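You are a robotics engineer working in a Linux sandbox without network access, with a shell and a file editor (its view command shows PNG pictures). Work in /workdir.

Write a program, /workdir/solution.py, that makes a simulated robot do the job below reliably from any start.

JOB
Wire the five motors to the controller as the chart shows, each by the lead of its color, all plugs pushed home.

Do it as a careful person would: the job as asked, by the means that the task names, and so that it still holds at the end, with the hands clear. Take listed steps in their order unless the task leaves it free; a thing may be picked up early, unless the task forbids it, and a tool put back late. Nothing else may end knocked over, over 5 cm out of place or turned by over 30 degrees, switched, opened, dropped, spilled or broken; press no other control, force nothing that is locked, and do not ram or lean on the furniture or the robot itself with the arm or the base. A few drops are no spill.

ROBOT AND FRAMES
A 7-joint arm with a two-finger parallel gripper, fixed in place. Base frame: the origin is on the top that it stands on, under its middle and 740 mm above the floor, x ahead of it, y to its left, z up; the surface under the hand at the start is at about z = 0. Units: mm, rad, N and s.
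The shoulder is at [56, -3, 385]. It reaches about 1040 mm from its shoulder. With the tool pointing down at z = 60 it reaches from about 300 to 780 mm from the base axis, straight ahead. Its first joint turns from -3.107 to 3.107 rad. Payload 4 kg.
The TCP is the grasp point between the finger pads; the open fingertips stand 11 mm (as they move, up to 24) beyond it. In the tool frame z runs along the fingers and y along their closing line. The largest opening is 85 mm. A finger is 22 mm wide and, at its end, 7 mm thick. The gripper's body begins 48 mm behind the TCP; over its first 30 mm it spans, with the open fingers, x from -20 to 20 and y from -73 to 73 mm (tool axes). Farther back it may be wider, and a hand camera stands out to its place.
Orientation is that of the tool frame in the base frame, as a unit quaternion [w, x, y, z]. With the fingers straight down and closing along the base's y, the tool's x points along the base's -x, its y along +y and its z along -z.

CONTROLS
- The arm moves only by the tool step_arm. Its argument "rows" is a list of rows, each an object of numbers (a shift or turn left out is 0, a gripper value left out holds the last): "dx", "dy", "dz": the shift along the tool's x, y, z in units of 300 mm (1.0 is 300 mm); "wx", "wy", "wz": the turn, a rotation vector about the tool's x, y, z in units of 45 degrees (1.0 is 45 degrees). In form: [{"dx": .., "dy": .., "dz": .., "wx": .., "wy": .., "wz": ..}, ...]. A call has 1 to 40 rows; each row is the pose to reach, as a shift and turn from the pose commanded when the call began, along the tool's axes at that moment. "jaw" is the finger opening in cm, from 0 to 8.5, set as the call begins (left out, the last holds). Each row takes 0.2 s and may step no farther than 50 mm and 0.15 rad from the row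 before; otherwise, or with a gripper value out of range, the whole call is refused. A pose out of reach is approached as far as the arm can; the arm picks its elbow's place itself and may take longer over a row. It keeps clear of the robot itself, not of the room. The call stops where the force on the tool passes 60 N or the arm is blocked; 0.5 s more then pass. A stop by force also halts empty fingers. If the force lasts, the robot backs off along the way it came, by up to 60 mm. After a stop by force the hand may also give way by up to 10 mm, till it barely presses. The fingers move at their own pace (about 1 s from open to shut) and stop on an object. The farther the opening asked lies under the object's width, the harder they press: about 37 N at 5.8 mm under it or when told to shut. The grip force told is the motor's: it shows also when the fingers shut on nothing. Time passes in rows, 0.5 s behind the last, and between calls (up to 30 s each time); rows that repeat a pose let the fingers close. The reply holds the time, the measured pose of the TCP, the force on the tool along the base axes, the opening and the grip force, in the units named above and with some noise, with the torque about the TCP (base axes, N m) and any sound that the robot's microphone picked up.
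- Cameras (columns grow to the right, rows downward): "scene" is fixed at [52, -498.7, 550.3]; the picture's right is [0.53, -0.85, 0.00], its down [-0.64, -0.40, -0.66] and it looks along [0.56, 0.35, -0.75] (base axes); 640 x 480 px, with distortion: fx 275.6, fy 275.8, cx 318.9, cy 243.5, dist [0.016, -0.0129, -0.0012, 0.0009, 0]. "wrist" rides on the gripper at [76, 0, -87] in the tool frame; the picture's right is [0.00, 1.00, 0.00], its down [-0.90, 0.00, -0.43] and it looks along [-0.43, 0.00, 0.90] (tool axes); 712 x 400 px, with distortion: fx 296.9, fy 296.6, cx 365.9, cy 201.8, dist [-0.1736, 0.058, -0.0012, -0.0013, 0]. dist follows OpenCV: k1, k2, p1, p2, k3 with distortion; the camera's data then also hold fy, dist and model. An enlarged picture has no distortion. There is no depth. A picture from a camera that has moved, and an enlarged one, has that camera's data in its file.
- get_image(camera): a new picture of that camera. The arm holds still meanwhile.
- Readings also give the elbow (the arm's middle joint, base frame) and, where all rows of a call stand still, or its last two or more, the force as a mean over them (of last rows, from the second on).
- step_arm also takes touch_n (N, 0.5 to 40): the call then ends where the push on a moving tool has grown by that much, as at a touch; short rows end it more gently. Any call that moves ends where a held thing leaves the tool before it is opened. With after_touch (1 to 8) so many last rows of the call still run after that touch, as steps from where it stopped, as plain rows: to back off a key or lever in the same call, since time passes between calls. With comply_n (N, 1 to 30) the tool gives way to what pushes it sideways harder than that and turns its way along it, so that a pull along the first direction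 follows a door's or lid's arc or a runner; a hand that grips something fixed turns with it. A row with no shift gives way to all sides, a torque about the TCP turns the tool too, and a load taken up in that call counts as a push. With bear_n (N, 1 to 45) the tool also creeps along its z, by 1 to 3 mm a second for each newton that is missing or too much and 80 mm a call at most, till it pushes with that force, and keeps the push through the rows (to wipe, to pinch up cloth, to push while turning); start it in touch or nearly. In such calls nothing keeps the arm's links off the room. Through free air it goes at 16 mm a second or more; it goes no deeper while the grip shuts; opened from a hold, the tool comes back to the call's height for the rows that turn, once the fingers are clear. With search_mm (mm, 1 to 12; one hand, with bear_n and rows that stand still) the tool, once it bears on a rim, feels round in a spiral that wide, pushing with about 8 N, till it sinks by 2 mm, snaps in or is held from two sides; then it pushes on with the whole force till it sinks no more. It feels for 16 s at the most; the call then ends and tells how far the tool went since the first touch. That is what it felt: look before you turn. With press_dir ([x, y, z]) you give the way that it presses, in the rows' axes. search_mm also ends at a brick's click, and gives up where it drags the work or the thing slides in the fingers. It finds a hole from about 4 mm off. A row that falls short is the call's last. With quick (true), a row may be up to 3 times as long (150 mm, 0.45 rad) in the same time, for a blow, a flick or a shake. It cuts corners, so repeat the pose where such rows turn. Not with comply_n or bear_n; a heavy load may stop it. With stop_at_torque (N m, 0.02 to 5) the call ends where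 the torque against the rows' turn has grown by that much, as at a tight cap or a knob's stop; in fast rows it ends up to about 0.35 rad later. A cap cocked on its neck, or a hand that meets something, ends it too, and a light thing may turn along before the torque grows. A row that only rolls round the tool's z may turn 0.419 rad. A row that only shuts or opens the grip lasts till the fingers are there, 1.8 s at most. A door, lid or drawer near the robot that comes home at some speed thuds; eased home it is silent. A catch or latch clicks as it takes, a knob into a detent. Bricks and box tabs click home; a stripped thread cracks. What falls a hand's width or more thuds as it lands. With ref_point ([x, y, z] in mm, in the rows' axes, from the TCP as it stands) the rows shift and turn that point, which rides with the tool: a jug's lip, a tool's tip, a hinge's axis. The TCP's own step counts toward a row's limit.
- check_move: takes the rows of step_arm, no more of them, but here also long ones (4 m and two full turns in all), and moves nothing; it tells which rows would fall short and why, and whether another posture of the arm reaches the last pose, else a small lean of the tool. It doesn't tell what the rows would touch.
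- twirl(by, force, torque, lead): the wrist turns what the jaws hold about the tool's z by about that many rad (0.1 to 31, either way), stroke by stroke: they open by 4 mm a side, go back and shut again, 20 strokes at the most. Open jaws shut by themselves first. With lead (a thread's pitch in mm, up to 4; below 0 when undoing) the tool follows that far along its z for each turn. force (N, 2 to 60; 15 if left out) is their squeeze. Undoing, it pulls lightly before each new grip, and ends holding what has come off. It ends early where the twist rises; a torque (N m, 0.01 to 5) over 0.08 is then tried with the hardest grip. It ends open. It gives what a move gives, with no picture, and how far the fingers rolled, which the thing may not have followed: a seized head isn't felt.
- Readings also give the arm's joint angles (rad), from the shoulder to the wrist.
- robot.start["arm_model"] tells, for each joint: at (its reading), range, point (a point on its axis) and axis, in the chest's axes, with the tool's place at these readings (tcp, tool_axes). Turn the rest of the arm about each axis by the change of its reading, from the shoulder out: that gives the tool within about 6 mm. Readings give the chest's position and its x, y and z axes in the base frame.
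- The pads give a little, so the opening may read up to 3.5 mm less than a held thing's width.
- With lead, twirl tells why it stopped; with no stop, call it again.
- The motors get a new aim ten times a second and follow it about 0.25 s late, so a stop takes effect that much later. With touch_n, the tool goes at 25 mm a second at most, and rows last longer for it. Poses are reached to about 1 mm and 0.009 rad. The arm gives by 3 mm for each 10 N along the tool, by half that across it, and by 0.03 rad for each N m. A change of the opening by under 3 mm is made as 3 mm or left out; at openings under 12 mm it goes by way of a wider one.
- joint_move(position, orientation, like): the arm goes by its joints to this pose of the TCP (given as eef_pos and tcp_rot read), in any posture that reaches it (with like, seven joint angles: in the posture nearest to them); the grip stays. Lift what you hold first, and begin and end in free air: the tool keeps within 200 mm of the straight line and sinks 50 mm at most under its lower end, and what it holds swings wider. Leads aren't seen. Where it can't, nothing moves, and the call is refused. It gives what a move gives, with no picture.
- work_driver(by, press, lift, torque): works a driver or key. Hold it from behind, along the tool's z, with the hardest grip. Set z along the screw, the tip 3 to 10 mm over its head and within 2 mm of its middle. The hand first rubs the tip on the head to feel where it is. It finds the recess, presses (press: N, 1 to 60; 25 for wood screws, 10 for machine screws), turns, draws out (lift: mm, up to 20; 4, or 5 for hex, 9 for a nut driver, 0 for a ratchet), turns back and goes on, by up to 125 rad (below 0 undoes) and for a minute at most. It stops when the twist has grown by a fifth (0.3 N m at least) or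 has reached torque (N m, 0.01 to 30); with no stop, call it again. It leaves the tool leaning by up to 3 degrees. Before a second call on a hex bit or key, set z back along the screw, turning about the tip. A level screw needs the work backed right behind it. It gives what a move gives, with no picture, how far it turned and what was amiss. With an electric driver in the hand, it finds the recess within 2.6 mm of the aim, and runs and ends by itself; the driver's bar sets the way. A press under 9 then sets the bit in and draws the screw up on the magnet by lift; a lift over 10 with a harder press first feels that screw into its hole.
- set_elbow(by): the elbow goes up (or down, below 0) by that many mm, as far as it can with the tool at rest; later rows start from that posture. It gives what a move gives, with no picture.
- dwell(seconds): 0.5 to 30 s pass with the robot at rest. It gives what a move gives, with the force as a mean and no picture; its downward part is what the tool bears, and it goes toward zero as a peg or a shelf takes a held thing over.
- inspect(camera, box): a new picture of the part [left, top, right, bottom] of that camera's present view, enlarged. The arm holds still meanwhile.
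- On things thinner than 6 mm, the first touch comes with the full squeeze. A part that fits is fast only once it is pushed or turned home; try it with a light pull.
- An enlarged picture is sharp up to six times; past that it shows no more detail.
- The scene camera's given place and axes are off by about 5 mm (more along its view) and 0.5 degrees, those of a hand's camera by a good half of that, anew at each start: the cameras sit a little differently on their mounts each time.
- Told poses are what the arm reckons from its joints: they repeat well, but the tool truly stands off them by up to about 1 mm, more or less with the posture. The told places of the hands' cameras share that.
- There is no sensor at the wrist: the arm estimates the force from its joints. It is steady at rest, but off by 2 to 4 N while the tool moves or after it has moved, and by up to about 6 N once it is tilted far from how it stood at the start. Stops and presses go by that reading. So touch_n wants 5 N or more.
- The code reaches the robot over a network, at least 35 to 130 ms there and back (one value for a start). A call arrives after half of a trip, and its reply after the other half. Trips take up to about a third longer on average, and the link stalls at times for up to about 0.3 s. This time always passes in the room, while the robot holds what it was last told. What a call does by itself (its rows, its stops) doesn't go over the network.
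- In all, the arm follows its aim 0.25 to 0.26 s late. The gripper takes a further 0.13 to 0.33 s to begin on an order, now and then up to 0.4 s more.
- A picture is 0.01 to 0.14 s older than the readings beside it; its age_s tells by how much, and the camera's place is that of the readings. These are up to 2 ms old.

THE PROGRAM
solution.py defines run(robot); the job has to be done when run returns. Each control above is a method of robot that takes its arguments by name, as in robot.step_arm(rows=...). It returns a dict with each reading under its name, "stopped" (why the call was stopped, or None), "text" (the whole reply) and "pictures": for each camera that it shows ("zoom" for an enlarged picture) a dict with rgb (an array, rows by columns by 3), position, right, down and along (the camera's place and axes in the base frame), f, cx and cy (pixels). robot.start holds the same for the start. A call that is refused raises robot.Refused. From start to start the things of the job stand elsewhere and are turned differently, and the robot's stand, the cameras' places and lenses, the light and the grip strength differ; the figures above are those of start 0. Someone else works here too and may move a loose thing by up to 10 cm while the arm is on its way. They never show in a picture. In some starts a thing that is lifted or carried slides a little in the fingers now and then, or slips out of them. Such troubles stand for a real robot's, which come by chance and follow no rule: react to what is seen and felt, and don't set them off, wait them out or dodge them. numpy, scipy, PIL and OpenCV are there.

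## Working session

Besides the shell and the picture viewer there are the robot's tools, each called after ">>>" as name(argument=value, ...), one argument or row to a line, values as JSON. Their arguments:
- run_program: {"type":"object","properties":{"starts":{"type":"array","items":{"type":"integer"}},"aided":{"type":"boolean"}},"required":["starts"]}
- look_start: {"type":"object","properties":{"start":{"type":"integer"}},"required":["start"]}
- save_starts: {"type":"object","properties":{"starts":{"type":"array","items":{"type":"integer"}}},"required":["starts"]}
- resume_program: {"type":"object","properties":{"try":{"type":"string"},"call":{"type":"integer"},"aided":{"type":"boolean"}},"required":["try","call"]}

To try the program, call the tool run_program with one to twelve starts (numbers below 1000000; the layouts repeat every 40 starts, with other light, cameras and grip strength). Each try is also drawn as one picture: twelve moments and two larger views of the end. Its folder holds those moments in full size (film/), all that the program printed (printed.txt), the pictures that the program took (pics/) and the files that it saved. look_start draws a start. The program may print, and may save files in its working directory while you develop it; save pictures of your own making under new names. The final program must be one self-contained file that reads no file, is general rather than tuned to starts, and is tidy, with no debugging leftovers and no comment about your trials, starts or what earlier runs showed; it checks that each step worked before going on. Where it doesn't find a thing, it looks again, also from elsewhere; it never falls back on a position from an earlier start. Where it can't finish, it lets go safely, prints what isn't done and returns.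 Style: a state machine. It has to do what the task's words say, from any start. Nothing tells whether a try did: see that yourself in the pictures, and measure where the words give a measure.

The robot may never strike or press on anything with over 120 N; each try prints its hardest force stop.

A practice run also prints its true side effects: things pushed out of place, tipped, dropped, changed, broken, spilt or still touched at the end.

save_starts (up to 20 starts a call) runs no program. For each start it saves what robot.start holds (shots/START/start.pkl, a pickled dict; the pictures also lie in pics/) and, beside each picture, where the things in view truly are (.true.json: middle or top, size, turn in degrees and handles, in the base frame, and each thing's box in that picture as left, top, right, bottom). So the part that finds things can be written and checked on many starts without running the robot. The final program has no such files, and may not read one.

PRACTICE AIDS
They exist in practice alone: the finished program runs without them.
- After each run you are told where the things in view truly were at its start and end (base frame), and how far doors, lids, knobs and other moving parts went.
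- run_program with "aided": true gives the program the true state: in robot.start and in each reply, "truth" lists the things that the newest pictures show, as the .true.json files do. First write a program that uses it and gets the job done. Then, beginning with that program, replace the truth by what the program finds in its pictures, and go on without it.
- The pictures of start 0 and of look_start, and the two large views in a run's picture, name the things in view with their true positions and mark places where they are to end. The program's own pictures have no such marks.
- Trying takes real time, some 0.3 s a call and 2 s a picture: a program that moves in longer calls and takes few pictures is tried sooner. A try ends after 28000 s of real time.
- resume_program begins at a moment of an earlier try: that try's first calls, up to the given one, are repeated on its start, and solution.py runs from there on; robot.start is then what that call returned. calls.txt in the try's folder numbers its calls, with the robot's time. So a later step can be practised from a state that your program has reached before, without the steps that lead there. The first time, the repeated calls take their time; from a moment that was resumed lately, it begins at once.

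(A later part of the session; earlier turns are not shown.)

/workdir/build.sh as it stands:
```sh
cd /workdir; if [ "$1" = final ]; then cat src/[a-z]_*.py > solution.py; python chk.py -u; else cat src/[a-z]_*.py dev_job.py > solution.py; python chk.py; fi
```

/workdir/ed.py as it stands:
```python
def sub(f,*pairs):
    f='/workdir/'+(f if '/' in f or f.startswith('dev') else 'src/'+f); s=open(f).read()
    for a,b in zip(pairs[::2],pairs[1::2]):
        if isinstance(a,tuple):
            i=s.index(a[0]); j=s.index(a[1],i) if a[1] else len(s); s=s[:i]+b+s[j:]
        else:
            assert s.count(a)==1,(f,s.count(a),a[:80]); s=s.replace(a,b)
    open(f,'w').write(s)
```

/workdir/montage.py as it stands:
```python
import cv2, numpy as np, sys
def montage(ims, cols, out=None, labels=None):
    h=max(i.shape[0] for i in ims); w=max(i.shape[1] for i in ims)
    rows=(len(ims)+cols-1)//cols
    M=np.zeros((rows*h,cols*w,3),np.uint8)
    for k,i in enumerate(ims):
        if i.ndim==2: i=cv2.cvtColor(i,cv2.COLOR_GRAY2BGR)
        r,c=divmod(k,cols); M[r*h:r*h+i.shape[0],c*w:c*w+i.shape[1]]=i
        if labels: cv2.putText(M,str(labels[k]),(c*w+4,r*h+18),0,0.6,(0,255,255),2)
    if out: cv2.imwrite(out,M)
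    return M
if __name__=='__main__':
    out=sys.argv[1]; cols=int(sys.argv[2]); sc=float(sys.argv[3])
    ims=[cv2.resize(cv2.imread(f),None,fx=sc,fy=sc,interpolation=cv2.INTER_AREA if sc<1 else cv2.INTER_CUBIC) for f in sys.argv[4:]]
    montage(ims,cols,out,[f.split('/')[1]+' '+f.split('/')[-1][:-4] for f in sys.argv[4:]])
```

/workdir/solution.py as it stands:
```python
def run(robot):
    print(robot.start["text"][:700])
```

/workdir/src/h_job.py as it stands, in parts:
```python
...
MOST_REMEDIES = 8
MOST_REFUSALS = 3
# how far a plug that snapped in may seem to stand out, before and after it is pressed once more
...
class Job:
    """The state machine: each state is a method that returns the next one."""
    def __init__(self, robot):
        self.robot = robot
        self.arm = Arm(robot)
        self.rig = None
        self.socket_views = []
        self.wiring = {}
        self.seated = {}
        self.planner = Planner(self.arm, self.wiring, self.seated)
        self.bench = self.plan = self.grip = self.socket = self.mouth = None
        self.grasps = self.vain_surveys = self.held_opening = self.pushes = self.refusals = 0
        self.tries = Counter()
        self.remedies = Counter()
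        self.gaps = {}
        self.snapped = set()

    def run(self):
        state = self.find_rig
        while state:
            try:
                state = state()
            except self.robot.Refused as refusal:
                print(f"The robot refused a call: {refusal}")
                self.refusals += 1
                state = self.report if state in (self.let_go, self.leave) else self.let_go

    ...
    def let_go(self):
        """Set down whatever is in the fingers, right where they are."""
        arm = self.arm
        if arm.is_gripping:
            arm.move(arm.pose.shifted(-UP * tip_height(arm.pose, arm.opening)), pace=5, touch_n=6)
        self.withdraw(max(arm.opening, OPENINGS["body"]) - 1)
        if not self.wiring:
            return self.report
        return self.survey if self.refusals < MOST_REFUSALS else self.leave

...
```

>>> resume_program(
  try="047_start141",
  call=284,
)

```text
start 141: the program ran to its end; ended at 503 s after 0 calls; force stops 0; side effects: none; picture: runs/051_start141/film.png
truly, at the start (base frame, mm): red motor lead middle [625.0, -268.0, 2.0]; red plug middle [656.0, -179.0, 6.0], turned -38.0 degrees; red plug middle [703.0, -216.0, 6.0], turned -38.0 degrees; green motor lead middle [333.0, -186.0, 3.0]; green plug middle [327.0, -92.0, 6.0], turned -15.0 degrees; green plug middle [385.0, -107.0, 6.0], turned -15.0 degrees; blue motor lead middle [834.0, -187.0, 3.0]; blue plug middle [861.0, -97.0, 6.0], turned -35.0 degrees; blue plug middle [910.0, -131.0, 6.0], turned -35.0 degrees; yellow motor lead middle [171.0, -156.0, 3.0]; yellow plug middle [179.0, -62.0, 6.0], turned -24.0 degrees; yellow plug middle [234.0, -86.0, 6.0], turned -24.0 degrees; orange motor lead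 middle [486.0, -232.0, 3.0]; orange plug middle [487.0, -138.0, 6.0], turned -19.0 degrees; orange plug middle [544.0, -158.0, 6.0], turned -19.0 degrees
truly, at the end (base frame, mm): red motor lead middle [380.0, -139.0, 17.0]; red plug middle [310.0, -59.0, 34.0], turned 0.0 degrees; red plug middle [444.0, -48.0, 34.0], turned 0.0 degrees; green motor lead middle [429.0, -140.0, 15.0]; green plug middle [375.0, -59.0, 34.0], turned 0.0 degrees; green plug middle [482.0, -48.0, 34.0], turned 0.0 degrees; blue motor lead middle [834.0, -187.0, 3.0]; blue plug middle [861.0, -97.0, 6.0], turned -35.0 degrees; blue plug middle [910.0, -131.0, 6.0], turned -35.0 degrees; yellow motor lead middle [644.0, -136.0, 15.0]; yellow plug middle [558.0, -48.0, 34.0], turned 0.0 degrees; yellow plug middle [730.0, -59.0, 34.0], turned 0.0 degrees; orange motor lead middle [694.0, -132.0, 14.0]; orange plug middle [596.0, -48.0, 34.0], turned 0.0 degrees; orange plug middle [795.0, -59.0, 34.0], turned -1.0 degrees
1.49 times; it has an f, cx and cy of its own
```

>>> resume_program(
  try="047_start141",
  call=296,
)

```text
start 141: the program ran to its end; ended at 553 s after 0 calls; force stops 1, the hardest at 60 N; side effects: rig lead z a is still touched; rig lead z is still touched; picture: runs/052_start141/film.png
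truly, at the start (base frame, mm): red motor lead middle [625.0, -268.0, 2.0]; red plug middle [656.0, -179.0, 6.0], turned -38.0 degrees; red plug middle [703.0, -216.0, 6.0], turned -38.0 degrees; green motor lead middle [333.0, -186.0, 3.0]; green plug middle [327.0, -92.0, 6.0], turned -15.0 degrees; green plug middle [385.0, -107.0, 6.0], turned -15.0 degrees; blue motor lead middle [834.0, -187.0, 3.0]; blue plug middle [861.0, -97.0, 6.0], turned -35.0 degrees; blue plug middle [910.0, -131.0, 6.0], turned -35.0 degrees; yellow motor lead middle [171.0, -156.0, 3.0]; yellow plug middle [179.0, -62.0, 6.0], turned -24.0 degrees; yellow plug middle [234.0, -86.0, 6.0], turned -24.0 degrees; orange motor lead middle [486.0, -232.0, 3.0]; orange plug middle [487.0, -138.0, 6.0], turned -19.0 degrees; orange plug middle [544.0, -158.0, 6.0], turned -19.0 degrees
truly, at the end (base frame, mm): red motor lead middle [380.0, -139.0, 17.0]; red plug middle [310.0, -59.0, 34.0], turned 0.0 degrees; red plug middle [444.0, -48.0, 34.0], turned 0.0 degrees; green motor lead middle [429.0, -140.0, 15.0]; green plug middle [375.0, -59.0, 34.0], turned 0.0 degrees; green plug middle [482.0, -48.0, 34.0], turned 0.0 degrees; blue motor lead middle [687.0, -192.0, 5.0]; blue plug middle [678.0, -106.0, 6.0], turned -7.0 degrees; blue plug middle [618.0, -175.0, 6.0], turned 78.0 degrees; yellow motor lead middle [645.0, -135.0, 14.0]; yellow plug middle [558.0, -48.0, 34.0], turned 0.0 degrees; orange motor lead middle [694.0, -132.0, 14.0]; orange plug middle [596.0, -48.0, 34.0], turned 1.0 degrees; orange plug middle [795.0, -59.0, 34.0], turned -1.0 degrees; wiring chart middle [522.0, 258.0, 133.0], turned 6.0 degrees
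time_s: 553.4
eef_pos: [670.0, -135.2, 29.1]
tcp_rot: [-0.177, 0.708, -0.683, 0.0]
ft_force: [1.5, -1.6, 1.5]
torque: [0.28, 0.05, 0.18]
grip_width: 3.2
grasp_force: 33.9
joint angles: [-0.667, 1.223, -0.572, 1.325, 0.365, 0.574, -1.353]
elbow: [366.0, -249.0, 531.0]
joints allow a turn about the tool's z of: [2.618, -4.887]
chest position: [-0.1, -0.1, 384.9]
chest axes: [[1.0, 0.0, 0.0], [0.0, 1.0, 0.0], [0.0, 0.0, 1.0]]
stops so far: 1, the hardest at 60 N
```

```bash
cd /workdir && sed -n 283,304p runs/047_start141/calls.txt | tr '\n' ';'; echo; sed -n 170,187p runs/048_start141/trace.txt | cut -c1-220; grep -n "def bends" -A48 src/e_arm.py
```

```text
283 502.6 s step_arm;284 502.6 s inspect;285 507.1 s step_arm;286 508.3 s step_arm;287 509.6 s step_arm;288 512.8 s step_arm;289 513.9 s step_arm;290 517.5 s step_arm;291 530.2 s step_arm;292 535.8 s step_arm;293 537.4 s step_arm;294 550.5 s step_arm;295 551.8 s step_arm;296 553.4 s step_arm;297 554.5 s step_arm;298 556.1 s step_arm;299 558.2 s step_arm;300 560.5 s step_arm;301 565.5 s step_arm;302 566.8 s step_arm;303 568.6 s step_arm;304 568.6 s get_image;
    close 0.93 [341.0 -61.3 5.9]
choose #279 t=489
    plan b[390 -96]53 z6 p-3 r-2 cov0 sock None body 0 cost 21.0 end1
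look_closely #279 t=489 p85 p86 p87
    close 0.96 [390.1 -95.9 6.2]
choose #285 t=498
    plan b[341 -61]55 z6 p0 r0 cov3 sock None boot 0 cost 22.5 end-1 lean/roll [14 -14] tip -0 snag 0.8 reach 692
grasp #285 t=498
    #289 [320.2 -83.0 28.1] F [1 -2 3] 13.7 r13: T
    jaw 3.2
lift #290 t=510
lay_down #291 t=513
    rest [155 -70 6] hd 89
rise #299 t=552
survey #303 t=561 p88 p89 p90
    JOINT [-0.60 0.72 -0.46 1.44 0.34 1.06 -1.50] -> [-0.33 0.67 0.02 1.45 -0.01 1.03 -1.22]
    b[93 -142]159 b[157 -72]86
choose #310 t=570
59:    def bends(self, pose):
60-        """The upper arm's slant and the elbow's bend in this pose, with the elbow up."""
61-        wrist = self.wrist(pose)
62-        reach = np.linalg.norm(wrist)
63-        cosines = [wrist[2] / reach, (UPPER_ARM ** 2 + reach ** 2 - FOREARM ** 2) / (2 * UPPER_ARM * reach),
64-                   (reach ** 2 - UPPER_ARM ** 2 - FOREARM ** 2) / (2 * UPPER_ARM * FOREARM)]
65-        slant, inner, elbow = np.arccos(np.clip(cosines, -1, 1))
66-        return slant - inner, elbow
67-
68-    def can_reach(self, pose, margin=0.0):
69-        return (SHORTEST_REACH + margin <= np.linalg.norm(self.wrist(pose)) <= LONGEST_REACH - margin
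70-                and self.bends(pose)[0] > LEAST_SLANT)
71-
72-    def split(self, pose):
73-        """The tool's heading, and the tilt that is left when that is taken out."""
74-        axis = np.cross(-UP, pose.R[:, 2])
75-        tilt = unit(axis) * np.arctan2(np.linalg.norm(axis), -pose.R[2, 2])
76-        return heading_of(-(turn(-tilt) @ pose.R)[:, 0]), tilt
77-
78-    def bearing(self, pose):
79-        return heading_of(self.wrist(pose))
80-
81-    def twist(self, pose):
82-        """About the last joint's angle in this pose, with the elbow up."""
83-        return wrap(self.split(pose)[0] - self.bearing(pose) - np.pi)
84-
85-    def turns_directly(self, start, goal):
86-        """Whether the last joint lets the tool turn the short way between two poses, which spares a cord a twist."""
87-        swing = wrap(self.split(goal)[0] - self.split(start)[0]) - wrap(self.bearing(goal) - self.bearing(start))
88-        return abs(self.twist(start) + swing) < np.pi
89-
90-    def path(self, poses, pace):
91-        """Small steps through the poses, turning the way that the last joint allows."""
92-        here = self.pose
93-        twist = self.reading["joint angles"][6]
94-        twist += wrap(self.twist(here) - twist)
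95-        steps = []
96-        for goal in poses:
97-            (heading, tilt), (goal_heading, goal_tilt) = self.split(here), self.split(goal)
98-            swing = wrap(goal_heading - heading)
99-            change = swing - wrap(self.bearing(goal) - self.bearing(here))
100-            if abs(twist + change) > np.pi and abs(twist + change) > abs(twist) + 0.05:
101-                extra = -2 * np.pi * np.sign(twist + change)
102-                swing, change = swing + extra, change + extra
103-            twist += change
104-            angle = abs(swing) + np.linalg.norm(goal_tilt - tilt)
105-            count = int(np.ceil(max(np.linalg.norm(goal.p - here.p) / pace, angle / min(0.14, pace / 180), 1e-3)))
106-            for part in np.arange(1, count + 1) / count:
107-                steps.append(Pose(here.p + part * (goal.p - here.p),
```

>>> resume_program(
  try="047_start141",
  call=289,
)

```text
start 141: the program ran to its end; ended at 514 s after 0 calls; force stops 1, the hardest at 60 N; side effects: rig lead z a is still touched; rig lead z is still touched; picture: runs/053_start141/film.png
truly, at the start (base frame, mm): red motor lead middle [625.0, -268.0, 2.0]; red plug middle [656.0, -179.0, 6.0], turned -38.0 degrees; red plug middle [703.0, -216.0, 6.0], turned -38.0 degrees; green motor lead middle [333.0, -186.0, 3.0]; green plug middle [327.0, -92.0, 6.0], turned -15.0 degrees; green plug middle [385.0, -107.0, 6.0], turned -15.0 degrees; blue motor lead middle [834.0, -187.0, 3.0]; blue plug middle [861.0, -97.0, 6.0], turned -35.0 degrees; blue plug middle [910.0, -131.0, 6.0], turned -35.0 degrees; yellow motor lead middle [171.0, -156.0, 3.0]; yellow plug middle [179.0, -62.0, 6.0], turned -24.0 degrees; yellow plug middle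 [234.0, -86.0, 6.0], turned -24.0 degrees; orange motor lead middle [486.0, -232.0, 3.0]; orange plug middle [487.0, -138.0, 6.0], turned -19.0 degrees; orange plug middle [544.0, -158.0, 6.0], turned -19.0 degrees
truly, at the end (base frame, mm): red motor lead middle [380.0, -139.0, 17.0]; red plug middle [310.0, -59.0, 34.0], turned 0.0 degrees; red plug middle [444.0, -48.0, 34.0], turned 0.0 degrees; green motor lead middle [429.0, -140.0, 15.0]; green plug middle [375.0, -59.0, 34.0], turned 0.0 degrees; green plug middle [482.0, -48.0, 34.0], turned 0.0 degrees; blue motor lead middle [837.0, -190.0, 3.0]; blue plug middle [865.0, -99.0, 6.0], turned -44.0 degrees; blue plug middle [910.0, -131.0, 6.0], turned -35.0 degrees; yellow motor lead middle [644.0, -136.0, 15.0]; yellow plug middle [558.0, -48.0, 34.0], turned 0.0 degrees; yellow plug middle [730.0, -59.0, 34.0], turned 0.0 degrees; orange motor lead middle [694.0, -132.0, 14.0]; orange plug middle [596.0, -48.0, 34.0], turned 0.0 degrees; orange plug middle [795.0, -59.0, 34.0], turned -1.0 degrees
time_s: 513.9
eef_pos: [840.9, -118.6, 28.6]
tcp_rot: [0.169, -0.469, 0.866, -0.052]
ft_force: [0.2, -2.0, 2.9]
mean force: [-4.69, -1.1, 8.16]
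torque: [0.27, -0.05, 0.2]
grip_width: 3.2
grasp_force: 34.4
joint angles: [-0.321, 1.41, -0.422, 0.677, 0.354, 0.771, -2.051]
elbow: [452.0, -137.0, 455.2]
joints allow a turn about the tool's z of: [1.222, -5.236]
chest position: [-0.1, -0.1, 384.9]
chest axes: [[1.0, 0.0, 0.0001], [0.0, 1.0, 0.0], [-0.0001, 0.0, 1.0]]
stops so far: 1, the hardest at 60 N
stopped in row 1: the force on the tool passed its limit at 60 N (the readings are from after the stop); the commanded pose is now the measured one
```

```bash
cd /workdir && python - <<'E'
from ed import sub
sub('h_job.py', "MOST_REFUSALS = 3", "MOST_MISHAPS = 3",
 "self.pushes = self.refusals = 0", "self.pushes = self.mishaps = 0",
 """            except self.robot.Refused as refusal:
                print(f"The robot refused a call: {refusal}")
                self.refusals += 1
""", """            except Exception as mishap:
                print(f"The step {state.__name__} broke off: {mishap}")
                self.mishaps += 1
""",
 "self.refusals < MOST_REFUSALS", "self.mishaps < MOST_MISHAPS")
E
grep -n -i refus src/*.py dev_job.py; sh build.sh final | grep -v "unused local"
cat >> solution.py <<'E'


_line_up, _carry, _count = Job.line_up, Job.carry, Counter()


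def line_up(self):
    _count["l"] += 1
    state = _line_up(self)
    if _count["l"] == 2:
        raise ValueError("injected")
    return state


def carry(self):
    _count["c"] += 1
    if _count["c"] == 5:
        self.robot.step_arm(rows=[{"dx": 1.0}])
    return _carry(self)


Job.line_up, Job.carry = line_up, carry
E
```

```text
src/e_arm.py:182:        except self.robot.Refused:
dev_job.py:9:    def __init__(s,robot): s.r=robot; s.start=robot.start; s.Refused=robot.Refused; s.job=None; s.tag=''; s.n=0; s.pressing=None; s.low=999; s.J=[]; s.jm=0
unused {'SOCKET_HEIGHT'}
unused attrs {'Pose': [], 'View': [], 'Arm': [], 'Plug': [], 'Bench': [], 'Plan': [], 'Planner': [], 'Job': []}
long []
ok 1973 lines
```

>>> run_program(
  starts=[133,135],
)

```text
start 133: the program ran to its end; ended at 758 s after 422 calls; force stops 0; side effects: none; picture: runs/054_start133/film.png
truly, at the start (base frame, mm): red motor lead middle [716.0, -292.0, 4.0]; red plug middle [682.0, -205.0, 6.0], turned 3.0 degrees; red plug middle [743.0, -201.0, 6.0], turned 1.0 degrees; green motor lead middle [415.0, -259.0, 3.0]; green plug middle [390.0, -169.0, 6.0], turned -3.0 degrees; green plug middle [450.0, -172.0, 6.0], turned -3.0 degrees; blue motor lead middle [826.0, -278.0, 3.0]; blue plug middle [831.0, -185.0, 6.0], turned -23.0 degrees; blue plug middle [887.0, -207.0, 6.0], turned -21.0 degrees; yellow motor lead middle [277.0, -325.0, 2.0]; yellow plug middle [235.0, -242.0, 6.0], turned 8.0 degrees; yellow plug middle [294.0, -233.0, 6.0], turned 8.0 degrees; orange motor lead middle [590.0, -256.0, 3.0]; orange plug middle [515.0, -200.0, 6.0], turned 35.0 degrees; orange plug middle [564.0, -166.0, 6.0], turned 35.0 degrees; wiring chart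 middle [508.0, 190.0, 133.0], turned -6.0 degrees
truly, at the end (base frame, mm): red motor lead middle [381.0, -191.0, 17.0]; red plug middle [310.0, -109.0, 34.0], turned 0.0 degrees; red plug middle [444.0, -98.0, 34.0], turned 0.0 degrees; green motor lead middle [431.0, -190.0, 15.0]; green plug middle [375.0, -109.0, 34.0], turned 0.0 degrees; green plug middle [482.0, -98.0, 34.0], turned 0.0 degrees; blue motor lead middle [589.0, -188.0, 15.0]; blue plug middle [520.0, -98.0, 34.0], turned 1.0 degrees; blue plug middle [665.0, -109.0, 34.0], turned 0.0 degrees; yellow motor lead middle [642.0, -186.0, 15.0]; yellow plug middle [558.0, -98.0, 34.0], turned 0.0 degrees; yellow plug middle [730.0, -109.0, 34.0], turned -1.0 degrees; orange motor lead middle [692.0, -182.0, 14.0]; orange plug middle [596.0, -98.0, 34.0], turned 1.0 degrees; orange plug middle [795.0, -109.0, 35.0], turned 0.0 degrees; wiring chart middle [508.0, 190.0, 133.0], turned -6.0 degrees
The step line_up broke off: injected
The step carry broke off: row 1 steps farther than a row can; nothing moved

start 135: the program ran to its end; ended at 703 s after 392 calls; force stops 0; side effects: none; picture: runs/054_start135/film.png
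truly, at the start (base frame, mm): red motor lead middle [684.0, -189.0, 0.0]; red plug middle [693.0, -95.0, 6.0], turned -24.0 degrees; red plug middle [748.0, -120.0, 6.0], turned -24.0 degrees; green motor lead middle [474.0, -116.0, 3.0]; green plug middle [443.0, -28.0, 6.0], turned 0.0 degrees; green plug middle [503.0, -27.0, 6.0], turned 0.0 degrees; blue motor lead middle [877.0, -56.0, 3.0]; blue plug middle [822.0, 20.0, 6.0], turned 17.0 degrees; blue plug middle [879.0, 38.0, 6.0], turned 17.0 degrees; yellow motor lead middle [343.0, -184.0, 1.0]; yellow plug middle [297.0, -102.0, 6.0], turned 11.0 degrees; yellow plug middle [356.0, -91.0, 6.0], turned 11.0 degrees; orange motor lead middle [654.0, -51.0, 3.0]; orange plug middle [595.0, 9.0, 6.0], turned 38.0 degrees; orange plug middle [642.0, 46.0, 6.0], turned 38.0 degrees; wiring chart middle [510.0, 301.0, 133.0], turned 8.0 degrees
truly, at the end (base frame, mm): red motor lead middle [430.0, -39.0, 17.0]; red plug middle [360.0, 41.0, 34.0], turned 0.0 degrees; red plug middle [494.0, 52.0, 34.0], turned -1.0 degrees; green motor lead middle [479.0, -41.0, 17.0]; green plug middle [425.0, 41.0, 34.0], turned 0.0 degrees; green plug middle [532.0, 52.0, 34.0], turned 0.0 degrees; blue motor lead middle [640.0, -38.0, 14.0]; blue plug middle [570.0, 52.0, 34.0], turned 1.0 degrees; blue plug middle [715.0, 41.0, 34.0], turned -1.0 degrees; yellow motor lead middle [690.0, -36.0, 16.0]; yellow plug middle [608.0, 52.0, 34.0], turned 0.0 degrees; yellow plug middle [780.0, 41.0, 34.0], turned 0.0 degrees; orange motor lead middle [737.0, -32.0, 17.0]; orange plug middle [646.0, 52.0, 34.0], turned 1.0 degrees; orange plug middle [845.0, 41.0, 35.0], turned -1.0 degrees; wiring chart middle [510.0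, 301.0, 133.0], turned 8.0 degrees
The step line_up broke off: injected
The step carry broke off: row 1 steps farther than a row can; nothing moved
```

```bash
cd /workdir && sh build.sh final | grep -v "unused local"; grep -c injected solution.py; tail -22 solution.py; grep -n -i "mishap" solution.py; cp solution.py old/solution_final_055.py; cp -r src old/src_055; md5sum solution.py; ls runs | tail -4
```

```text
unused {'SOCKET_HEIGHT'}
unused attrs {'Pose': [], 'View': [], 'Arm': [], 'Plug': [], 'Bench': [], 'Plan': [], 'Planner': [], 'Job': []}
long []
ok 1973 lines
0
            return self.report
        return self.survey if self.mishaps < MOST_MISHAPS else self.leave

    def leave(self):
        for pose in self.planner.viewpoints(BENCH_MIDDLE, 380, 60):
            self.go(pose)
        return self.report

    def report(self):
        if not self.wiring:
            print("Not done: no lead is plugged in.")
        for colour, sockets in self.wiring.items():
            for socket, end in zip(sockets, ("controller", "motor")):
                if socket not in self.seated:
                    print(f"Not done: the {colour} lead is not plugged into the {end}.")
                elif socket not in self.snapped or self.gaps.get(socket, 0) > LARGEST_GAP:
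                    print(f"Not done: the {colour} plug is not home in the {end}.")
        return None


def run(robot):
    Job(robot).run()
1490:MOST_MISHAPS = 3
1522:        self.grasps = self.vain_surveys = self.held_opening = self.pushes = self.mishaps = 0
1533:            except Exception as mishap:
1534:                print(f"The step {state.__name__} broke off: {mishap}")
1535:                self.mishaps += 1
1952:        return self.survey if self.mishaps < MOST_MISHAPS else self.leave
50ae309208a66ba0beaa4346eccd6411  solution.py
052_start141
053_start141
054_start133
054_start135
```

>>> run_program(
  starts=[144,145,146,147,148,149,150,151,152,153,154,155],
)

```text
start 144: the program ran to its end; ended at 697 s after 376 calls; force stops 0; side effects: none; picture: runs/055_start144/film.png
truly, at the start (base frame, mm): red motor lead middle [652.0, -209.0, 3.0]; red plug middle [578.0, -152.0, 6.0], turned 34.0 degrees; red plug middle [628.0, -119.0, 6.0], turned 34.0 degrees; green motor lead middle [400.0, -221.0, 5.0]; green plug middle [344.0, -157.0, 6.0], turned 23.0 degrees; green plug middle [381.0, -126.0, 6.0], turned 28.0 degrees; blue motor lead middle [861.0, -153.0, 3.0]; blue plug middle [807.0, -76.0, 6.0], turned 17.0 degrees; blue plug middle [864.0, -59.0, 6.0], turned 17.0 degrees; yellow motor lead middle [209.0, -202.0, 3.0]; yellow plug middle [147.0, -132.0, 6.0], turned 23.0 degrees; yellow plug middle [202.0, -108.0, 6.0], turned 23.0 degrees; orange motor lead middle [437.0, -208.0, 3.0]; orange plug middle [453.0, -104.0, 6.0], turned -26.0 degrees; orange plug middle [513.0, -159.0, 6.0], turned -32.0 degrees; wiring chart middle [534.0, 217.0, 133.0], turned -18.0 degrees
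truly, at the end (base frame, mm): red motor lead middle [330.0, -140.0, 17.0]; red plug middle [260.0, -59.0, 34.0], turned 1.0 degrees; red plug middle [394.0, -48.0, 34.0], turned -1.0 degrees; green motor lead middle [382.0, -140.0, 15.0]; green plug middle [326.0, -59.0, 34.0], turned 1.0 degrees; green plug middle [432.0, -48.0, 34.0], turned 0.0 degrees; blue motor lead middle [539.0, -138.0, 15.0]; blue plug middle [470.0, -48.0, 34.0], turned 1.0 degrees; blue plug middle [615.0, -59.0, 34.0], turned 0.0 degrees; yellow motor lead middle [593.0, -136.0, 15.0]; yellow plug middle [508.0, -48.0, 34.0], turned 0.0 degrees; yellow plug middle [680.0, -59.0, 34.0], turned -1.0 degrees; orange motor lead middle [639.0, -132.0, 14.0]; orange plug middle [546.0, -48.0, 34.0], turned 1.0 degrees; orange plug middle [745.0, -59.0, 34.0], turned -1.0 degrees; wiring chart middle [534.0, 217.0, 133.0], turned -18.0 degrees

start 145: the program ran to its end; ended at 690 s after 371 calls; force stops 0; side effects: none; picture: runs/055_start145/film.png
truly, at the start (base frame, mm): red motor lead middle [698.0, -192.0, 3.0]; red plug middle [701.0, -98.0, 6.0], turned -21.0 degrees; red plug middle [757.0, -120.0, 6.0], turned -21.0 degrees; green motor lead middle [391.0, -138.0, 3.0]; green plug middle [375.0, -37.0, 6.0], turned -39.0 degrees; green plug middle [421.0, -75.0, 6.0], turned -39.0 degrees; blue motor lead middle [835.0, -201.0, 3.0]; blue plug middle [843.0, -108.0, 6.0], turned -24.0 degrees; blue plug middle [898.0, -132.0, 6.0], turned -24.0 degrees; yellow motor lead middle [298.0, -239.0, 1.0]; yellow plug middle [281.0, -146.0, 6.0], turned -8.0 degrees; yellow plug middle [340.0, -155.0, 6.0], turned -8.0 degrees; orange motor lead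 middle [573.0, -191.0, 3.0]; orange plug middle [534.0, -106.0, 6.0], turned 6.0 degrees; orange plug middle [594.0, -100.0, 6.0], turned 6.0 degrees
truly, at the end (base frame, mm): red motor lead middle [429.0, -90.0, 16.0]; red plug middle [360.0, -9.0, 34.0], turned 1.0 degrees; red plug middle [494.0, 2.0, 34.0], turned 0.0 degrees; green motor lead middle [518.0, -76.0, 17.0]; green plug middle [425.0, -9.0, 34.0], turned 0.0 degrees; green plug middle [532.0, 2.0, 34.0], turned -1.0 degrees; blue motor lead middle [641.0, -88.0, 14.0]; blue plug middle [571.0, 2.0, 34.0], turned 2.0 degrees; blue plug middle [715.0, -9.0, 34.0], turned 0.0 degrees; yellow motor lead middle [691.0, -86.0, 16.0]; yellow plug middle [608.0, 2.0, 34.0], turned 1.0 degrees; yellow plug middle [780.0, -9.0, 34.0], turned 0.0 degrees; orange motor lead middle [741.0, -83.0, 17.0]; orange plug middle [646.0, 2.0, 34.0], turned 1.0 degrees; orange plug middle [845.0, -9.0, 34.0], turned 0.0 degrees; wiring chart middle [594.0, 252.0, 133.0], turned -2.0 degrees

start 146: the program ran to its end; ended at 623 s after 341 calls; force stops 0; side effects: none; picture: runs/055_start146/film.png
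truly, at the start (base frame, mm): red motor lead middle [322.0, -518.0, 3.0]; red plug middle [393.0, -457.0, 6.0], turned -68.0 degrees; red plug middle [416.0, -512.0, 6.0], turned -68.0 degrees; green motor lead middle [77.0, -353.0, 3.0]; green plug middle [156.0, -302.0, 6.0], turned -76.0 degrees; green plug middle [171.0, -360.0, 6.0], turned -76.0 degrees; blue motor lead middle [490.0, -609.0, 3.0]; blue plug middle [572.0, -563.0, 6.0], turned -80.0 degrees; blue plug middle [583.0, -622.0, 6.0], turned -80.0 degrees; yellow motor lead middle [-32.0, -261.0, 3.0]; yellow plug middle [52.0, -219.0, 6.0], turned -82.0 degrees; yellow plug middle [61.0, -278.0, 6.0], turned -82.0 degrees; orange motor lead middle [253.0, -389.0, 3.0]; orange plug middle [333.0, -341.0, 6.0], turned -77.0 degrees; orange plug middle [346.0, -399.0, 6.0], turned -77.0 degrees; wiring chart middle [463.0, -93.0, 133.0], turned -43.0 degrees
truly, at the end (base frame, mm): red motor lead middle [171.0, -297.0, 17.0]; red plug middle [178.0, -190.0, 34.0], turned -44.0 degrees; red plug middle [280.0, -277.0, 34.0], turned -45.0 degrees; green motor lead middle [205.0, -332.0, 15.0]; green plug middle [224.0, -236.0, 34.0], turned -45.0 degrees; green plug middle [307.0, -304.0, 34.0], turned -45.0 degrees; blue motor lead middle [320.0, -445.0, 17.0]; blue plug middle [334.0, -331.0, 35.0], turned -44.0 degrees; blue plug middle [429.0, -441.0, 34.0], turned -46.0 degrees; yellow motor lead middle [358.0, -480.0, 15.0]; yellow plug middle [361.0, -358.0, 34.0], turned -45.0 degrees; yellow plug middle [475.0, -487.0, 34.0], turned -45.0 degrees; orange motor lead middle [398.0, -514.0, 15.0]; orange plug middle [388.0, -385.0, 34.0], turned -45.0 degrees; orange plug middle [521.0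, -533.0, 34.0], turned -45.0 degrees; wiring chart middle [463.0, -93.0, 133.0], turned -43.0 degrees

start 147: the program ran to its end; ended at 824 s after 435 calls; force stops 0; side effects: none; picture: runs/055_start147/film.png
truly, at the start (base frame, mm): red motor lead middle [719.0, -325.0, 4.0]; red plug middle [709.0, -231.0, 6.0], turned -13.0 degrees; red plug middle [768.0, -244.0, 6.0], turned -12.0 degrees; green motor lead middle [502.0, -252.0, 4.0]; green plug middle [440.0, -179.0, 6.0], turned 22.0 degrees; green plug middle [496.0, -161.0, 6.0], turned 23.0 degrees; blue motor lead middle [822.0, -352.0, -3.0]; blue plug middle [834.0, -259.0, 6.0], turned -26.0 degrees; blue plug middle [888.0, -285.0, 6.0], turned -26.0 degrees; yellow motor lead middle [313.0, -212.0, 3.0]; yellow plug middle [307.0, -118.0, 6.0], turned -15.0 degrees; yellow plug middle [365.0, -134.0, 6.0], turned -15.0 degrees; orange motor lead middle [599.0, -222.0, 4.0]; orange plug middle [592.0, -130.0, 6.0], turned -15.0 degrees; orange plug middle [650.0, -143.0, 6.0], turned -13.0 degrees; wiring chart middle [552.0, 197.0, 133.0], turned -1.0 degrees
truly, at the end (base frame, mm): red motor lead middle [442.0, -186.0, 16.0]; red plug middle [360.0, -109.0, 34.0], turned 0.0 degrees; red plug middle [494.0, -98.0, 34.0], turned 0.0 degrees; green motor lead middle [482.0, -190.0, 16.0]; green plug middle [425.0, -109.0, 34.0], turned 0.0 degrees; green plug middle [532.0, -98.0, 34.0], turned -1.0 degrees; blue motor lead middle [639.0, -188.0, 15.0]; blue plug middle [570.0, -98.0, 34.0], turned 0.0 degrees; blue plug middle [715.0, -109.0, 34.0], turned 0.0 degrees; yellow motor lead middle [691.0, -186.0, 14.0]; yellow plug middle [608.0, -98.0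, 34.0], turned 1.0 degrees; yellow plug middle [779.0, -109.0, 35.0], turned -2.0 degrees; orange motor lead middle [741.0, -182.0, 14.0]; orange plug middle [646.0, -98.0, 34.0], turned 1.0 degrees; orange plug middle [845.0, -109.0, 35.0], turned -1.0 degrees; wiring chart middle [552.0, 197.0, 133.0], turned -1.0 degrees

start 148: the program ran to its end; ended at 626 s after 343 calls; force stops 0; side effects: none; picture: runs/055_start148/film.png
truly, at the start (base frame, mm): red motor lead middle [778.0, -196.0, 3.0]; red plug middle [734.0, -113.0, 6.0], turned 10.0 degrees; red plug middle [792.0, -103.0, 6.0], turned 6.0 degrees; green motor lead middle [421.0, -125.0, 3.0]; green plug middle [444.0, -34.0, 6.0], turned -33.0 degrees; green plug middle [494.0, -66.0, 6.0], turned -33.0 degrees; blue motor lead middle [873.0, -142.0, 3.0]; blue plug middle [876.0, -48.0, 6.0], turned -20.0 degrees; blue plug middle [932.0, -69.0, 6.0], turned -20.0 degrees; yellow motor lead middle [310.0, -160.0, 3.0]; yellow plug middle [305.0, -66.0, 6.0], turned -15.0 degrees; yellow plug middle [363.0, -82.0, 6.0], turned -15.0 degrees; orange motor lead middle [567.0, -107.0, 3.0]; orange plug middle [542.0, -16.0, 6.0], turned -3.0 degrees; orange plug middle [602.0, -19.0, 6.0], turned -3.0 degrees
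truly, at the end (base frame, mm): red motor lead middle [430.0, -90.0, 17.0]; red plug middle [361.0, -9.0, 34.0], turned 1.0 degrees; red plug middle [494.0, 2.0, 34.0], turned -1.0 degrees; green motor lead middle [481.0, -90.0, 16.0]; green plug middle [425.0, -9.0, 34.0], turned 0.0 degrees; green plug middle [532.0, 2.0, 35.0], turned 0.0 degrees; blue motor lead middle [639.0, -88.0, 15.0]; blue plug middle [570.0, 2.0, 34.0], turned 0.0 degrees; blue plug middle [715.0, -9.0, 34.0], turned 0.0 degrees; yellow motor lead middle [690.0, -86.0, 15.0]; yellow plug middle [608.0, 2.0, 34.0], turned 1.0 degrees; yellow plug middle [780.0, -9.0, 35.0], turned 0.0 degrees; orange motor lead middle [744.0, -82.0, 14.0]; orange plug middle [646.0, 2.0, 34.0], turned 0.0 degrees; orange plug middle [845.0, -9.0, 34.0], turned 0.0 degrees

start 149: the program ran to its end; ended at 757 s after 415 calls; force stops 0; side effects: none; picture: runs/055_start149/film.png
truly, at the start (base frame, mm): red motor lead middle [641.0, -298.0, -1.0]; red plug middle [629.0, -205.0, 6.0], turned -12.0 degrees; red plug middle [688.0, -217.0, 6.0], turned -12.0 degrees; green motor lead middle [509.0, -153.0, 3.0]; green plug middle [442.0, -86.0, 6.0], turned 26.0 degrees; green plug middle [496.0, -60.0, 6.0], turned 26.0 degrees; blue motor lead middle [946.0, -156.0, 3.0]; blue plug middle [903.0, -73.0, 6.0], turned 9.0 degrees; blue plug middle [962.0, -64.0, 6.0], turned 9.0 degrees; yellow motor lead middle [263.0, -147.0, 3.0]; yellow plug middle [229.0, -60.0, 6.0], turned 3.0 degrees; yellow plug middle [289.0, -57.0, 6.0], turned 3.0 degrees; orange motor lead middle [567.0, -223.0, 3.0]; orange plug middle [527.0, -140.0, 6.0], turned 16.0 degrees; orange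 plug middle [584.0, -124.0, 6.0], turned 16.0 degrees; wiring chart middle [568.0, 260.0, 133.0], turned -1.0 degrees
truly, at the end (base frame, mm): red motor lead middle [428.0, -141.0, 16.0]; red plug middle [360.0, -59.0, 34.0], turned 0.0 degrees; red plug middle [494.0, -48.0, 34.0], turned 0.0 degrees; green motor lead middle [483.0, -139.0, 16.0]; green plug middle [425.0, -59.0, 34.0], turned 0.0 degrees; green plug middle [532.0, -48.0, 34.0], turned -1.0 degrees; blue motor lead middle [641.0, -140.0, 20.0]; blue plug middle [715.0, -59.0, 34.0], turned 179.0 degrees; blue plug middle [570.0, -48.0, 34.0], turned -180.0 degrees; yellow motor lead middle [690.0, -136.0, 15.0]; yellow plug middle [608.0, -48.0, 34.0], turned 1.0 degrees; yellow plug middle [780.0, -59.0, 34.0], turned -2.0 degrees; orange motor lead middle [739.0, -135.0, 16.0]; orange plug middle [646.0, -48.0, 34.0], turned 1.0 degrees; orange plug middle [845.0, -59.0, 35.0], turned -1.0 degrees

start 150: the program ran to its end; ended at 720 s after 396 calls; force stops 0; side effects: none; picture: runs/055_start150/film.png
truly, at the start (base frame, mm): red motor lead middle [456.0, -537.0, 4.0]; red plug middle [481.0, -446.0, 6.0], turned -34.0 degrees; red plug middle [531.0, -480.0, 7.0], turned -34.0 degrees; green motor lead middle [215.0, -346.0, 3.0]; green plug middle [254.0, -261.0, 6.0], turned -43.0 degrees; green plug middle [298.0, -302.0, 6.0], turned -43.0 degrees; blue motor lead middle [516.0, -596.0, 4.0]; blue plug middle [597.0, -549.0, 6.0], turned -78.0 degrees; blue plug middle [610.0, -607.0, 6.0], turned -78.0 degrees; yellow motor lead middle [137.0, -243.0, 3.0]; yellow plug middle [188.0, -165.0, 6.0], turned -52.0 degrees; yellow plug middle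 [225.0, -212.0, 6.0], turned -52.0 degrees; orange motor lead middle [349.0, -440.0, 3.0]; orange plug middle [344.0, -346.0, 6.0], turned -16.0 degrees; orange plug middle [402.0, -362.0, 6.0], turned -16.0 degrees; wiring chart middle [654.0, -178.0, 133.0], turned -64.0 degrees
truly, at the end (base frame, mm): red motor lead middle [262.0, -313.0, 36.0]; red plug middle [249.0, -191.0, 34.0], turned -42.0 degrees; red plug middle [351.0, -277.0, 34.0], turned -45.0 degrees; green motor lead middle [281.0, -338.0, 20.0]; green plug middle [294.0, -236.0, 34.0], turned -44.0 degrees; green plug middle [378.0, -304.0, 34.0], turned -45.0 degrees; blue motor lead middle [385.0, -434.0, 13.0]; blue plug middle [405.0, -331.0, 35.0], turned -44.0 degrees; blue plug middle [500.0, -441.0, 34.0], turned -46.0 degrees; yellow motor lead middle [427.0, -478.0, 17.0]; yellow plug middle [432.0, -358.0, 34.0], turned -45.0 degrees; yellow plug middle [546.0, -487.0, 34.0], turned -45.0 degrees; orange motor lead middle [474.0, -520.0, 14.0]; orange plug middle [459.0, -385.0, 34.0], turned -44.0 degrees; orange plug middle [592.0, -533.0, 34.0], turned -45.0 degrees; wiring chart middle [654.0, -178.0, 133.0], turned -64.0 degrees

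start 151: the program ran to its end; ended at 774 s after 409 calls; force stops 0; side effects: none; picture: runs/055_start151/film.png
truly, at the start (base frame, mm): red motor lead middle [741.0, -294.0, 3.0]; red plug middle [690.0, -215.0, 6.0], turned 14.0 degrees; red plug middle [748.0, -200.0, 6.0], turned 14.0 degrees; green motor lead middle [477.0, -283.0, 3.0]; green plug middle [412.0, -216.0, 6.0], turned 26.0 degrees; green plug middle [466.0, -190.0, 6.0], turned 26.0 degrees; blue motor lead middle [839.0, -237.0, 3.0]; blue plug middle [849.0, -144.0, 6.0], turned -25.0 degrees; blue plug middle [904.0, -170.0, 6.0], turned -25.0 degrees; yellow motor lead middle [261.0, -137.0, 3.0]; yellow plug middle [210.0, -58.0, 6.0], turned 14.0 degrees; yellow plug middle [268.0, -43.0, 6.0], turned 14.0 degrees; orange motor lead middle [564.0, -206.0, 3.0]; orange plug middle [585.0, -115.0, 6.0], turned -32.0 degrees; orange plug middle [636.0, -146.0, 6.0], turned -32.0 degrees; wiring chart middle [623.0, 175.0, 133.0], turned 5.0 degrees
truly, at the end (base frame, mm): red motor lead middle [429.0, -190.0, 17.0]; red plug middle [360.0, -109.0, 34.0], turned 1.0 degrees; red plug middle [494.0, -98.0, 34.0], turned -1.0 degrees; green motor lead middle [477.0, -190.0, 16.0]; green plug middle [425.0, -109.0, 34.0], turned 1.0 degrees; green plug middle [532.0, -98.0, 34.0], turned -1.0 degrees; blue motor lead middle [639.0, -188.0, 15.0]; blue plug middle [570.0, -98.0, 34.0], turned 1.0 degrees; blue plug middle [715.0, -109.0, 34.0], turned 0.0 degrees; yellow motor lead middle [690.0, -186.0, 13.0]; yellow plug middle [609.0, -98.0, 34.0], turned 2.0 degrees; yellow plug middle [780.0, -109.0, 34.0], turned -1.0 degrees; orange motor lead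 middle [741.0, -181.0, 13.0]; orange plug middle [646.0, -98.0, 34.0], turned 0.0 degrees; orange plug middle [845.0, -109.0, 34.0], turned -1.0 degrees; wiring chart middle [623.0, 175.0, 133.0], turned 5.0 degrees

start 152: the program ran to its end; ended at 707 s after 382 calls; force stops 0; side effects: none; picture: runs/055_start152/film.png
truly, at the start (base frame, mm): red motor lead middle [689.0, -283.0, 3.0]; red plug middle [703.0, -190.0, 6.0], turned -27.0 degrees; red plug middle [756.0, -217.0, 6.0], turned -27.0 degrees; green motor lead middle [451.0, -300.0, 3.0]; green plug middle [429.0, -208.0, 6.0], turned -5.0 degrees; green plug middle [488.0, -214.0, 6.0], turned -5.0 degrees; blue motor lead middle [846.0, -230.0, 3.0]; blue plug middle [834.0, -137.0, 6.0], turned -11.0 degrees; blue plug middle [893.0, -149.0, 6.0], turned -11.0 degrees; yellow motor lead middle [329.0, -293.0, 3.0]; yellow plug middle [295.0, -206.0, 6.0], turned 3.0 degrees; yellow plug middle [355.0, -203.0, 6.0], turned 3.0 degrees; orange motor lead middle [559.0, -223.0, 3.0]; orange plug middle [553.0, -129.0, 6.0], turned -15.0 degrees; orange plug middle [611.0, -144.0, 6.0], turned -15.0 degrees
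truly, at the end (base frame, mm): red motor lead middle [436.0, -191.0, 20.0]; red plug middle [360.0, -109.0, 34.0], turned 0.0 degrees; red plug middle [494.0, -98.0, 34.0], turned -1.0 degrees; green motor lead middle [480.0, -190.0, 15.0]; green plug middle [425.0, -109.0, 34.0], turned 0.0 degrees; green plug middle [532.0, -98.0, 34.0], turned -1.0 degrees; blue motor lead middle [635.0, -189.0, 16.0]; blue plug middle [570.0, -98.0, 34.0], turned 0.0 degrees; blue plug middle [715.0, -109.0, 34.0], turned 0.0 degrees; yellow motor lead middle [688.0, -185.0, 14.0]; yellow plug middle [608.0, -98.0, 34.0], turned 0.0 degrees; yellow plug middle [780.0, -109.0, 35.0], turned -1.0 degrees; orange motor lead middle [740.0, -182.0, 14.0]; orange plug middle [646.0, -98.0, 34.0], turned 0.0 degrees; orange plug middle [845.0, -109.0, 35.0], turned 0.0 degrees; wiring chart middle [573.0, 146.0, 133.0], turned -10.0 degrees

start 153: the program ran to its end; ended at 673 s after 367 calls; force stops 0; side effects: none; picture: runs/055_start153/film.png
truly, at the start (base frame, mm): red motor lead middle [685.0, 271.0, 0.0]; red plug middle [599.0, 308.0, 6.0], turned 48.0 degrees; red plug middle [639.0, 352.0, 6.0], turned 48.0 degrees; green motor lead middle [423.0, 152.0, 3.0]; green plug middle [336.0, 187.0, 6.0], turned 49.0 degrees; green plug middle [375.0, 233.0, 6.0], turned 50.0 degrees; blue motor lead middle [764.0, 405.0, 3.0]; blue plug middle [673.0, 431.0, 6.0], turned 55.0 degrees; blue plug middle [708.0, 480.0, 6.0], turned 55.0 degrees; yellow motor lead middle [378.0, -40.0, 0.0]; yellow plug middle [303.0, 16.0, 6.0], turned 35.0 degrees; yellow plug middle [352.0, 50.0, 6.0], turned 35.0 degrees; orange motor lead middle [574.0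, 316.0, 3.0]; orange plug middle [487.0, 352.0, 6.0], turned 49.0 degrees; orange plug middle [527.0, 397.0, 6.0], turned 49.0 degrees; wiring chart middle [252.0, 599.0, 133.0], turned 50.0 degrees
truly, at the end (base frame, mm): red motor lead middle [367.0, 168.0, 16.0]; red plug middle [261.0, 178.0, 34.0], turned 46.0 degrees; red plug middle [348.0, 280.0, 34.0], turned 45.0 degrees; green motor lead middle [404.0, 208.0, 16.0]; green plug middle [307.0, 224.0, 34.0], turned 45.0 degrees; green plug middle [374.0, 307.0, 34.0], turned 44.0 degrees; blue motor lead middle [515.0, 319.0, 15.0]; blue plug middle [402.0, 334.0, 34.0], turned 46.0 degrees; blue plug middle [512.0, 429.0, 34.0], turned 45.0 degrees; yellow motor lead middle [551.0, 358.0, 15.0]; yellow plug middle [428.0, 361.0, 34.0], turned 46.0 degrees; yellow plug middle [558.0, 475.0, 34.0], turned 44.0 degrees; orange motor lead middle [585.0, 397.0, 15.0]; orange plug middle [455.0, 388.0, 34.0], turned 46.0 degrees; orange plug middle [604.0, 521.0, 34.0], turned 44.0 degrees; wiring chart middle [252.0, 599.0, 133.0], turned 50.0 degrees

start 154: the program ran to its end; ended at 1007 s after 551 calls; force stops 0; side effects: none; picture: runs/055_start154/film.png
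truly, at the start (base frame, mm): red motor lead middle [681.0, -268.0, 4.0]; red plug middle [682.0, -175.0, 6.0], turned -19.0 degrees; red plug middle [741.0, -193.0, 6.0], turned -22.0 degrees; green motor lead middle [355.0, -243.0, 3.0]; green plug middle [330.0, -152.0, 6.0], turned -3.0 degrees; green plug middle [389.0, -155.0, 6.0], turned -3.0 degrees; blue motor lead middle [920.0, -184.0, 3.0]; blue plug middle [864.0, -109.0, 6.0], turned 18.0 degrees; blue plug middle [921.0, -91.0, 6.0], turned 18.0 degrees; yellow motor lead middle [191.0, -302.0, 3.0]; yellow plug middle [223.0, -214.0, 6.0], turned -39.0 degrees; yellow plug middle [270.0, -251.0, 6.0], turned -39.0 degrees; orange motor lead middle [598.0, -230.0, 3.0]; orange plug middle [538.0, -158.0, 6.0], turned 21.0 degrees; orange plug middle [594.0, -136.0, 6.0], turned 22.0 degrees
truly, at the end (base frame, mm): red motor lead middle [378.0, -190.0, 16.0]; red plug middle [310.0, -109.0, 34.0], turned 0.0 degrees; red plug middle [444.0, -98.0, 34.0], turned -1.0 degrees; green motor lead middle [429.0, -191.0, 18.0]; green plug middle [375.0, -109.0, 34.0], turned 0.0 degrees; green plug middle [482.0, -98.0, 34.0], turned 0.0 degrees; blue motor lead middle [590.0, -189.0, 17.0]; blue plug middle [520.0, -98.0, 34.0], turned 0.0 degrees; blue plug middle [665.0, -109.0, 34.0], turned 0.0 degrees; yellow motor lead middle [643.0, -186.0, 15.0]; yellow plug middle [558.0, -98.0, 34.0], turned 0.0 degrees; yellow plug middle [730.0, -109.0, 34.0], turned 0.0 degrees; orange motor lead middle [691.0, -182.0, 14.0]; orange plug middle [596.0, -98.0, 34.0], turned 1.0 degrees; orange plug middle [795.0, -109.0, 34.0], turned -1.0 degrees; wiring chart middle [655.0, 182.0, 133.0], turned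 -10.0 degrees

start 155: the program ran to its end; ended at 809 s after 431 calls; force stops 0; side effects: none; picture: runs/055_start155/film.png
truly, at the start (base frame, mm): red motor lead middle [610.0, -316.0, 2.0]; red plug middle [637.0, -226.0, 6.0], turned -36.0 degrees; red plug middle [686.0, -261.0, 6.0], turned -36.0 degrees; green motor lead middle [409.0, -320.0, 2.0]; green plug middle [402.0, -226.0, 6.0], turned -14.0 degrees; green plug middle [460.0, -241.0, 6.0], turned -14.0 degrees; blue motor lead middle [867.0, -295.0, 3.0]; blue plug middle [844.0, -204.0, 6.0], turned -5.0 degrees; blue plug middle [904.0, -209.0, 6.0], turned -5.0 degrees; yellow motor lead middle [251.0, -216.0, 3.0]; yellow plug middle [187.0, -148.0, 6.0], turned 24.0 degrees; yellow plug middle [242.0, -123.0, 6.0], turned 24.0 degrees; orange motor lead middle [557.0, -197.0, 3.0]; orange plug middle [548.0, -105.0, 6.0], turned -13.0 degrees; orange plug middle [606.0, -117.0, 6.0], turned -13.0 degrees; wiring chart middle [550.0, 187.0, 133.0], turned 0.0 degrees
truly, at the end (base frame, mm): red motor lead middle [379.0, -189.0, 15.0]; red plug middle [310.0, -109.0, 34.0], turned 0.0 degrees; red plug middle [444.0, -98.0, 34.0], turned 0.0 degrees; green motor lead middle [430.0, -191.0, 17.0]; green plug middle [375.0, -109.0, 34.0], turned 0.0 degrees; green plug middle [482.0, -98.0, 34.0], turned -1.0 degrees; blue motor lead middle [589.0, -188.0, 15.0]; blue plug middle [520.0, -98.0, 34.0], turned 0.0 degrees; blue plug middle [665.0, -109.0, 34.0], turned 0.0 degrees; yellow motor lead middle [639.0, -186.0, 15.0]; yellow plug middle [558.0, -98.0, 34.0], turned 0.0 degrees; yellow plug middle [730.0, -109.0, 34.0], turned 0.0 degrees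; orange motor lead middle [690.0, -181.0, 14.0]; orange plug middle [596.0, -98.0, 34.0], turned 0.0 degrees; orange plug middle [795.0, -109.0, 34.0], turned 0.0 degrees; wiring chart middle [550.0, 187.0, 133.0], turned 0.0 degrees
```

```bash
cd /workdir && ls runs/055_start144/film | tr '\n' ' '; echo; for d in runs/055_start1*; do echo "$d printed=$(wc -c < $d/printed.txt) surveys=$(( ($(grep -c get_image $d/calls.txt) - 2) / 3 )) same=$(cmp -s $d/solution.py solution.py && echo yes)"; done
python - <<'E'
import cv2,glob,numpy as np
from montage import montage
ims=[];lab=[]
for d in sorted(glob.glob('runs/055_start1*')):
    im=cv2.imread(d+'/film.png'); ims.append(im[620:980,640:1280]); lab.append(d[-3:])
montage(ims,3,'v/w.png',lab)
E
```

```text
00_0s.png 01_27s.png 02_65s.png 03_88s.png 04_120s.png 05_152s.png 06_222s.png 07_280s.png 08_349s.png 09_435s.png 10_576s.png 11_697s.png 
runs/055_start144 printed=0 surveys=11 same=yes
runs/055_start145 printed=0 surveys=11 same=yes
runs/055_start146 printed=0 surveys=10 same=yes
runs/055_start147 printed=0 surveys=13 same=yes
runs/055_start148 printed=0 surveys=10 same=yes
runs/055_start149 printed=0 surveys=13 same=yes
runs/055_start150 printed=0 surveys=12 same=yes
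runs/055_start151 printed=0 surveys=13 same=yes
runs/055_start152 printed=0 surveys=11 same=yes
runs/055_start153 printed=0 surveys=11 same=yes
runs/055_start154 printed=0 surveys=16 same=yes
runs/055_start155 printed=0 surveys=13 same=yes
```

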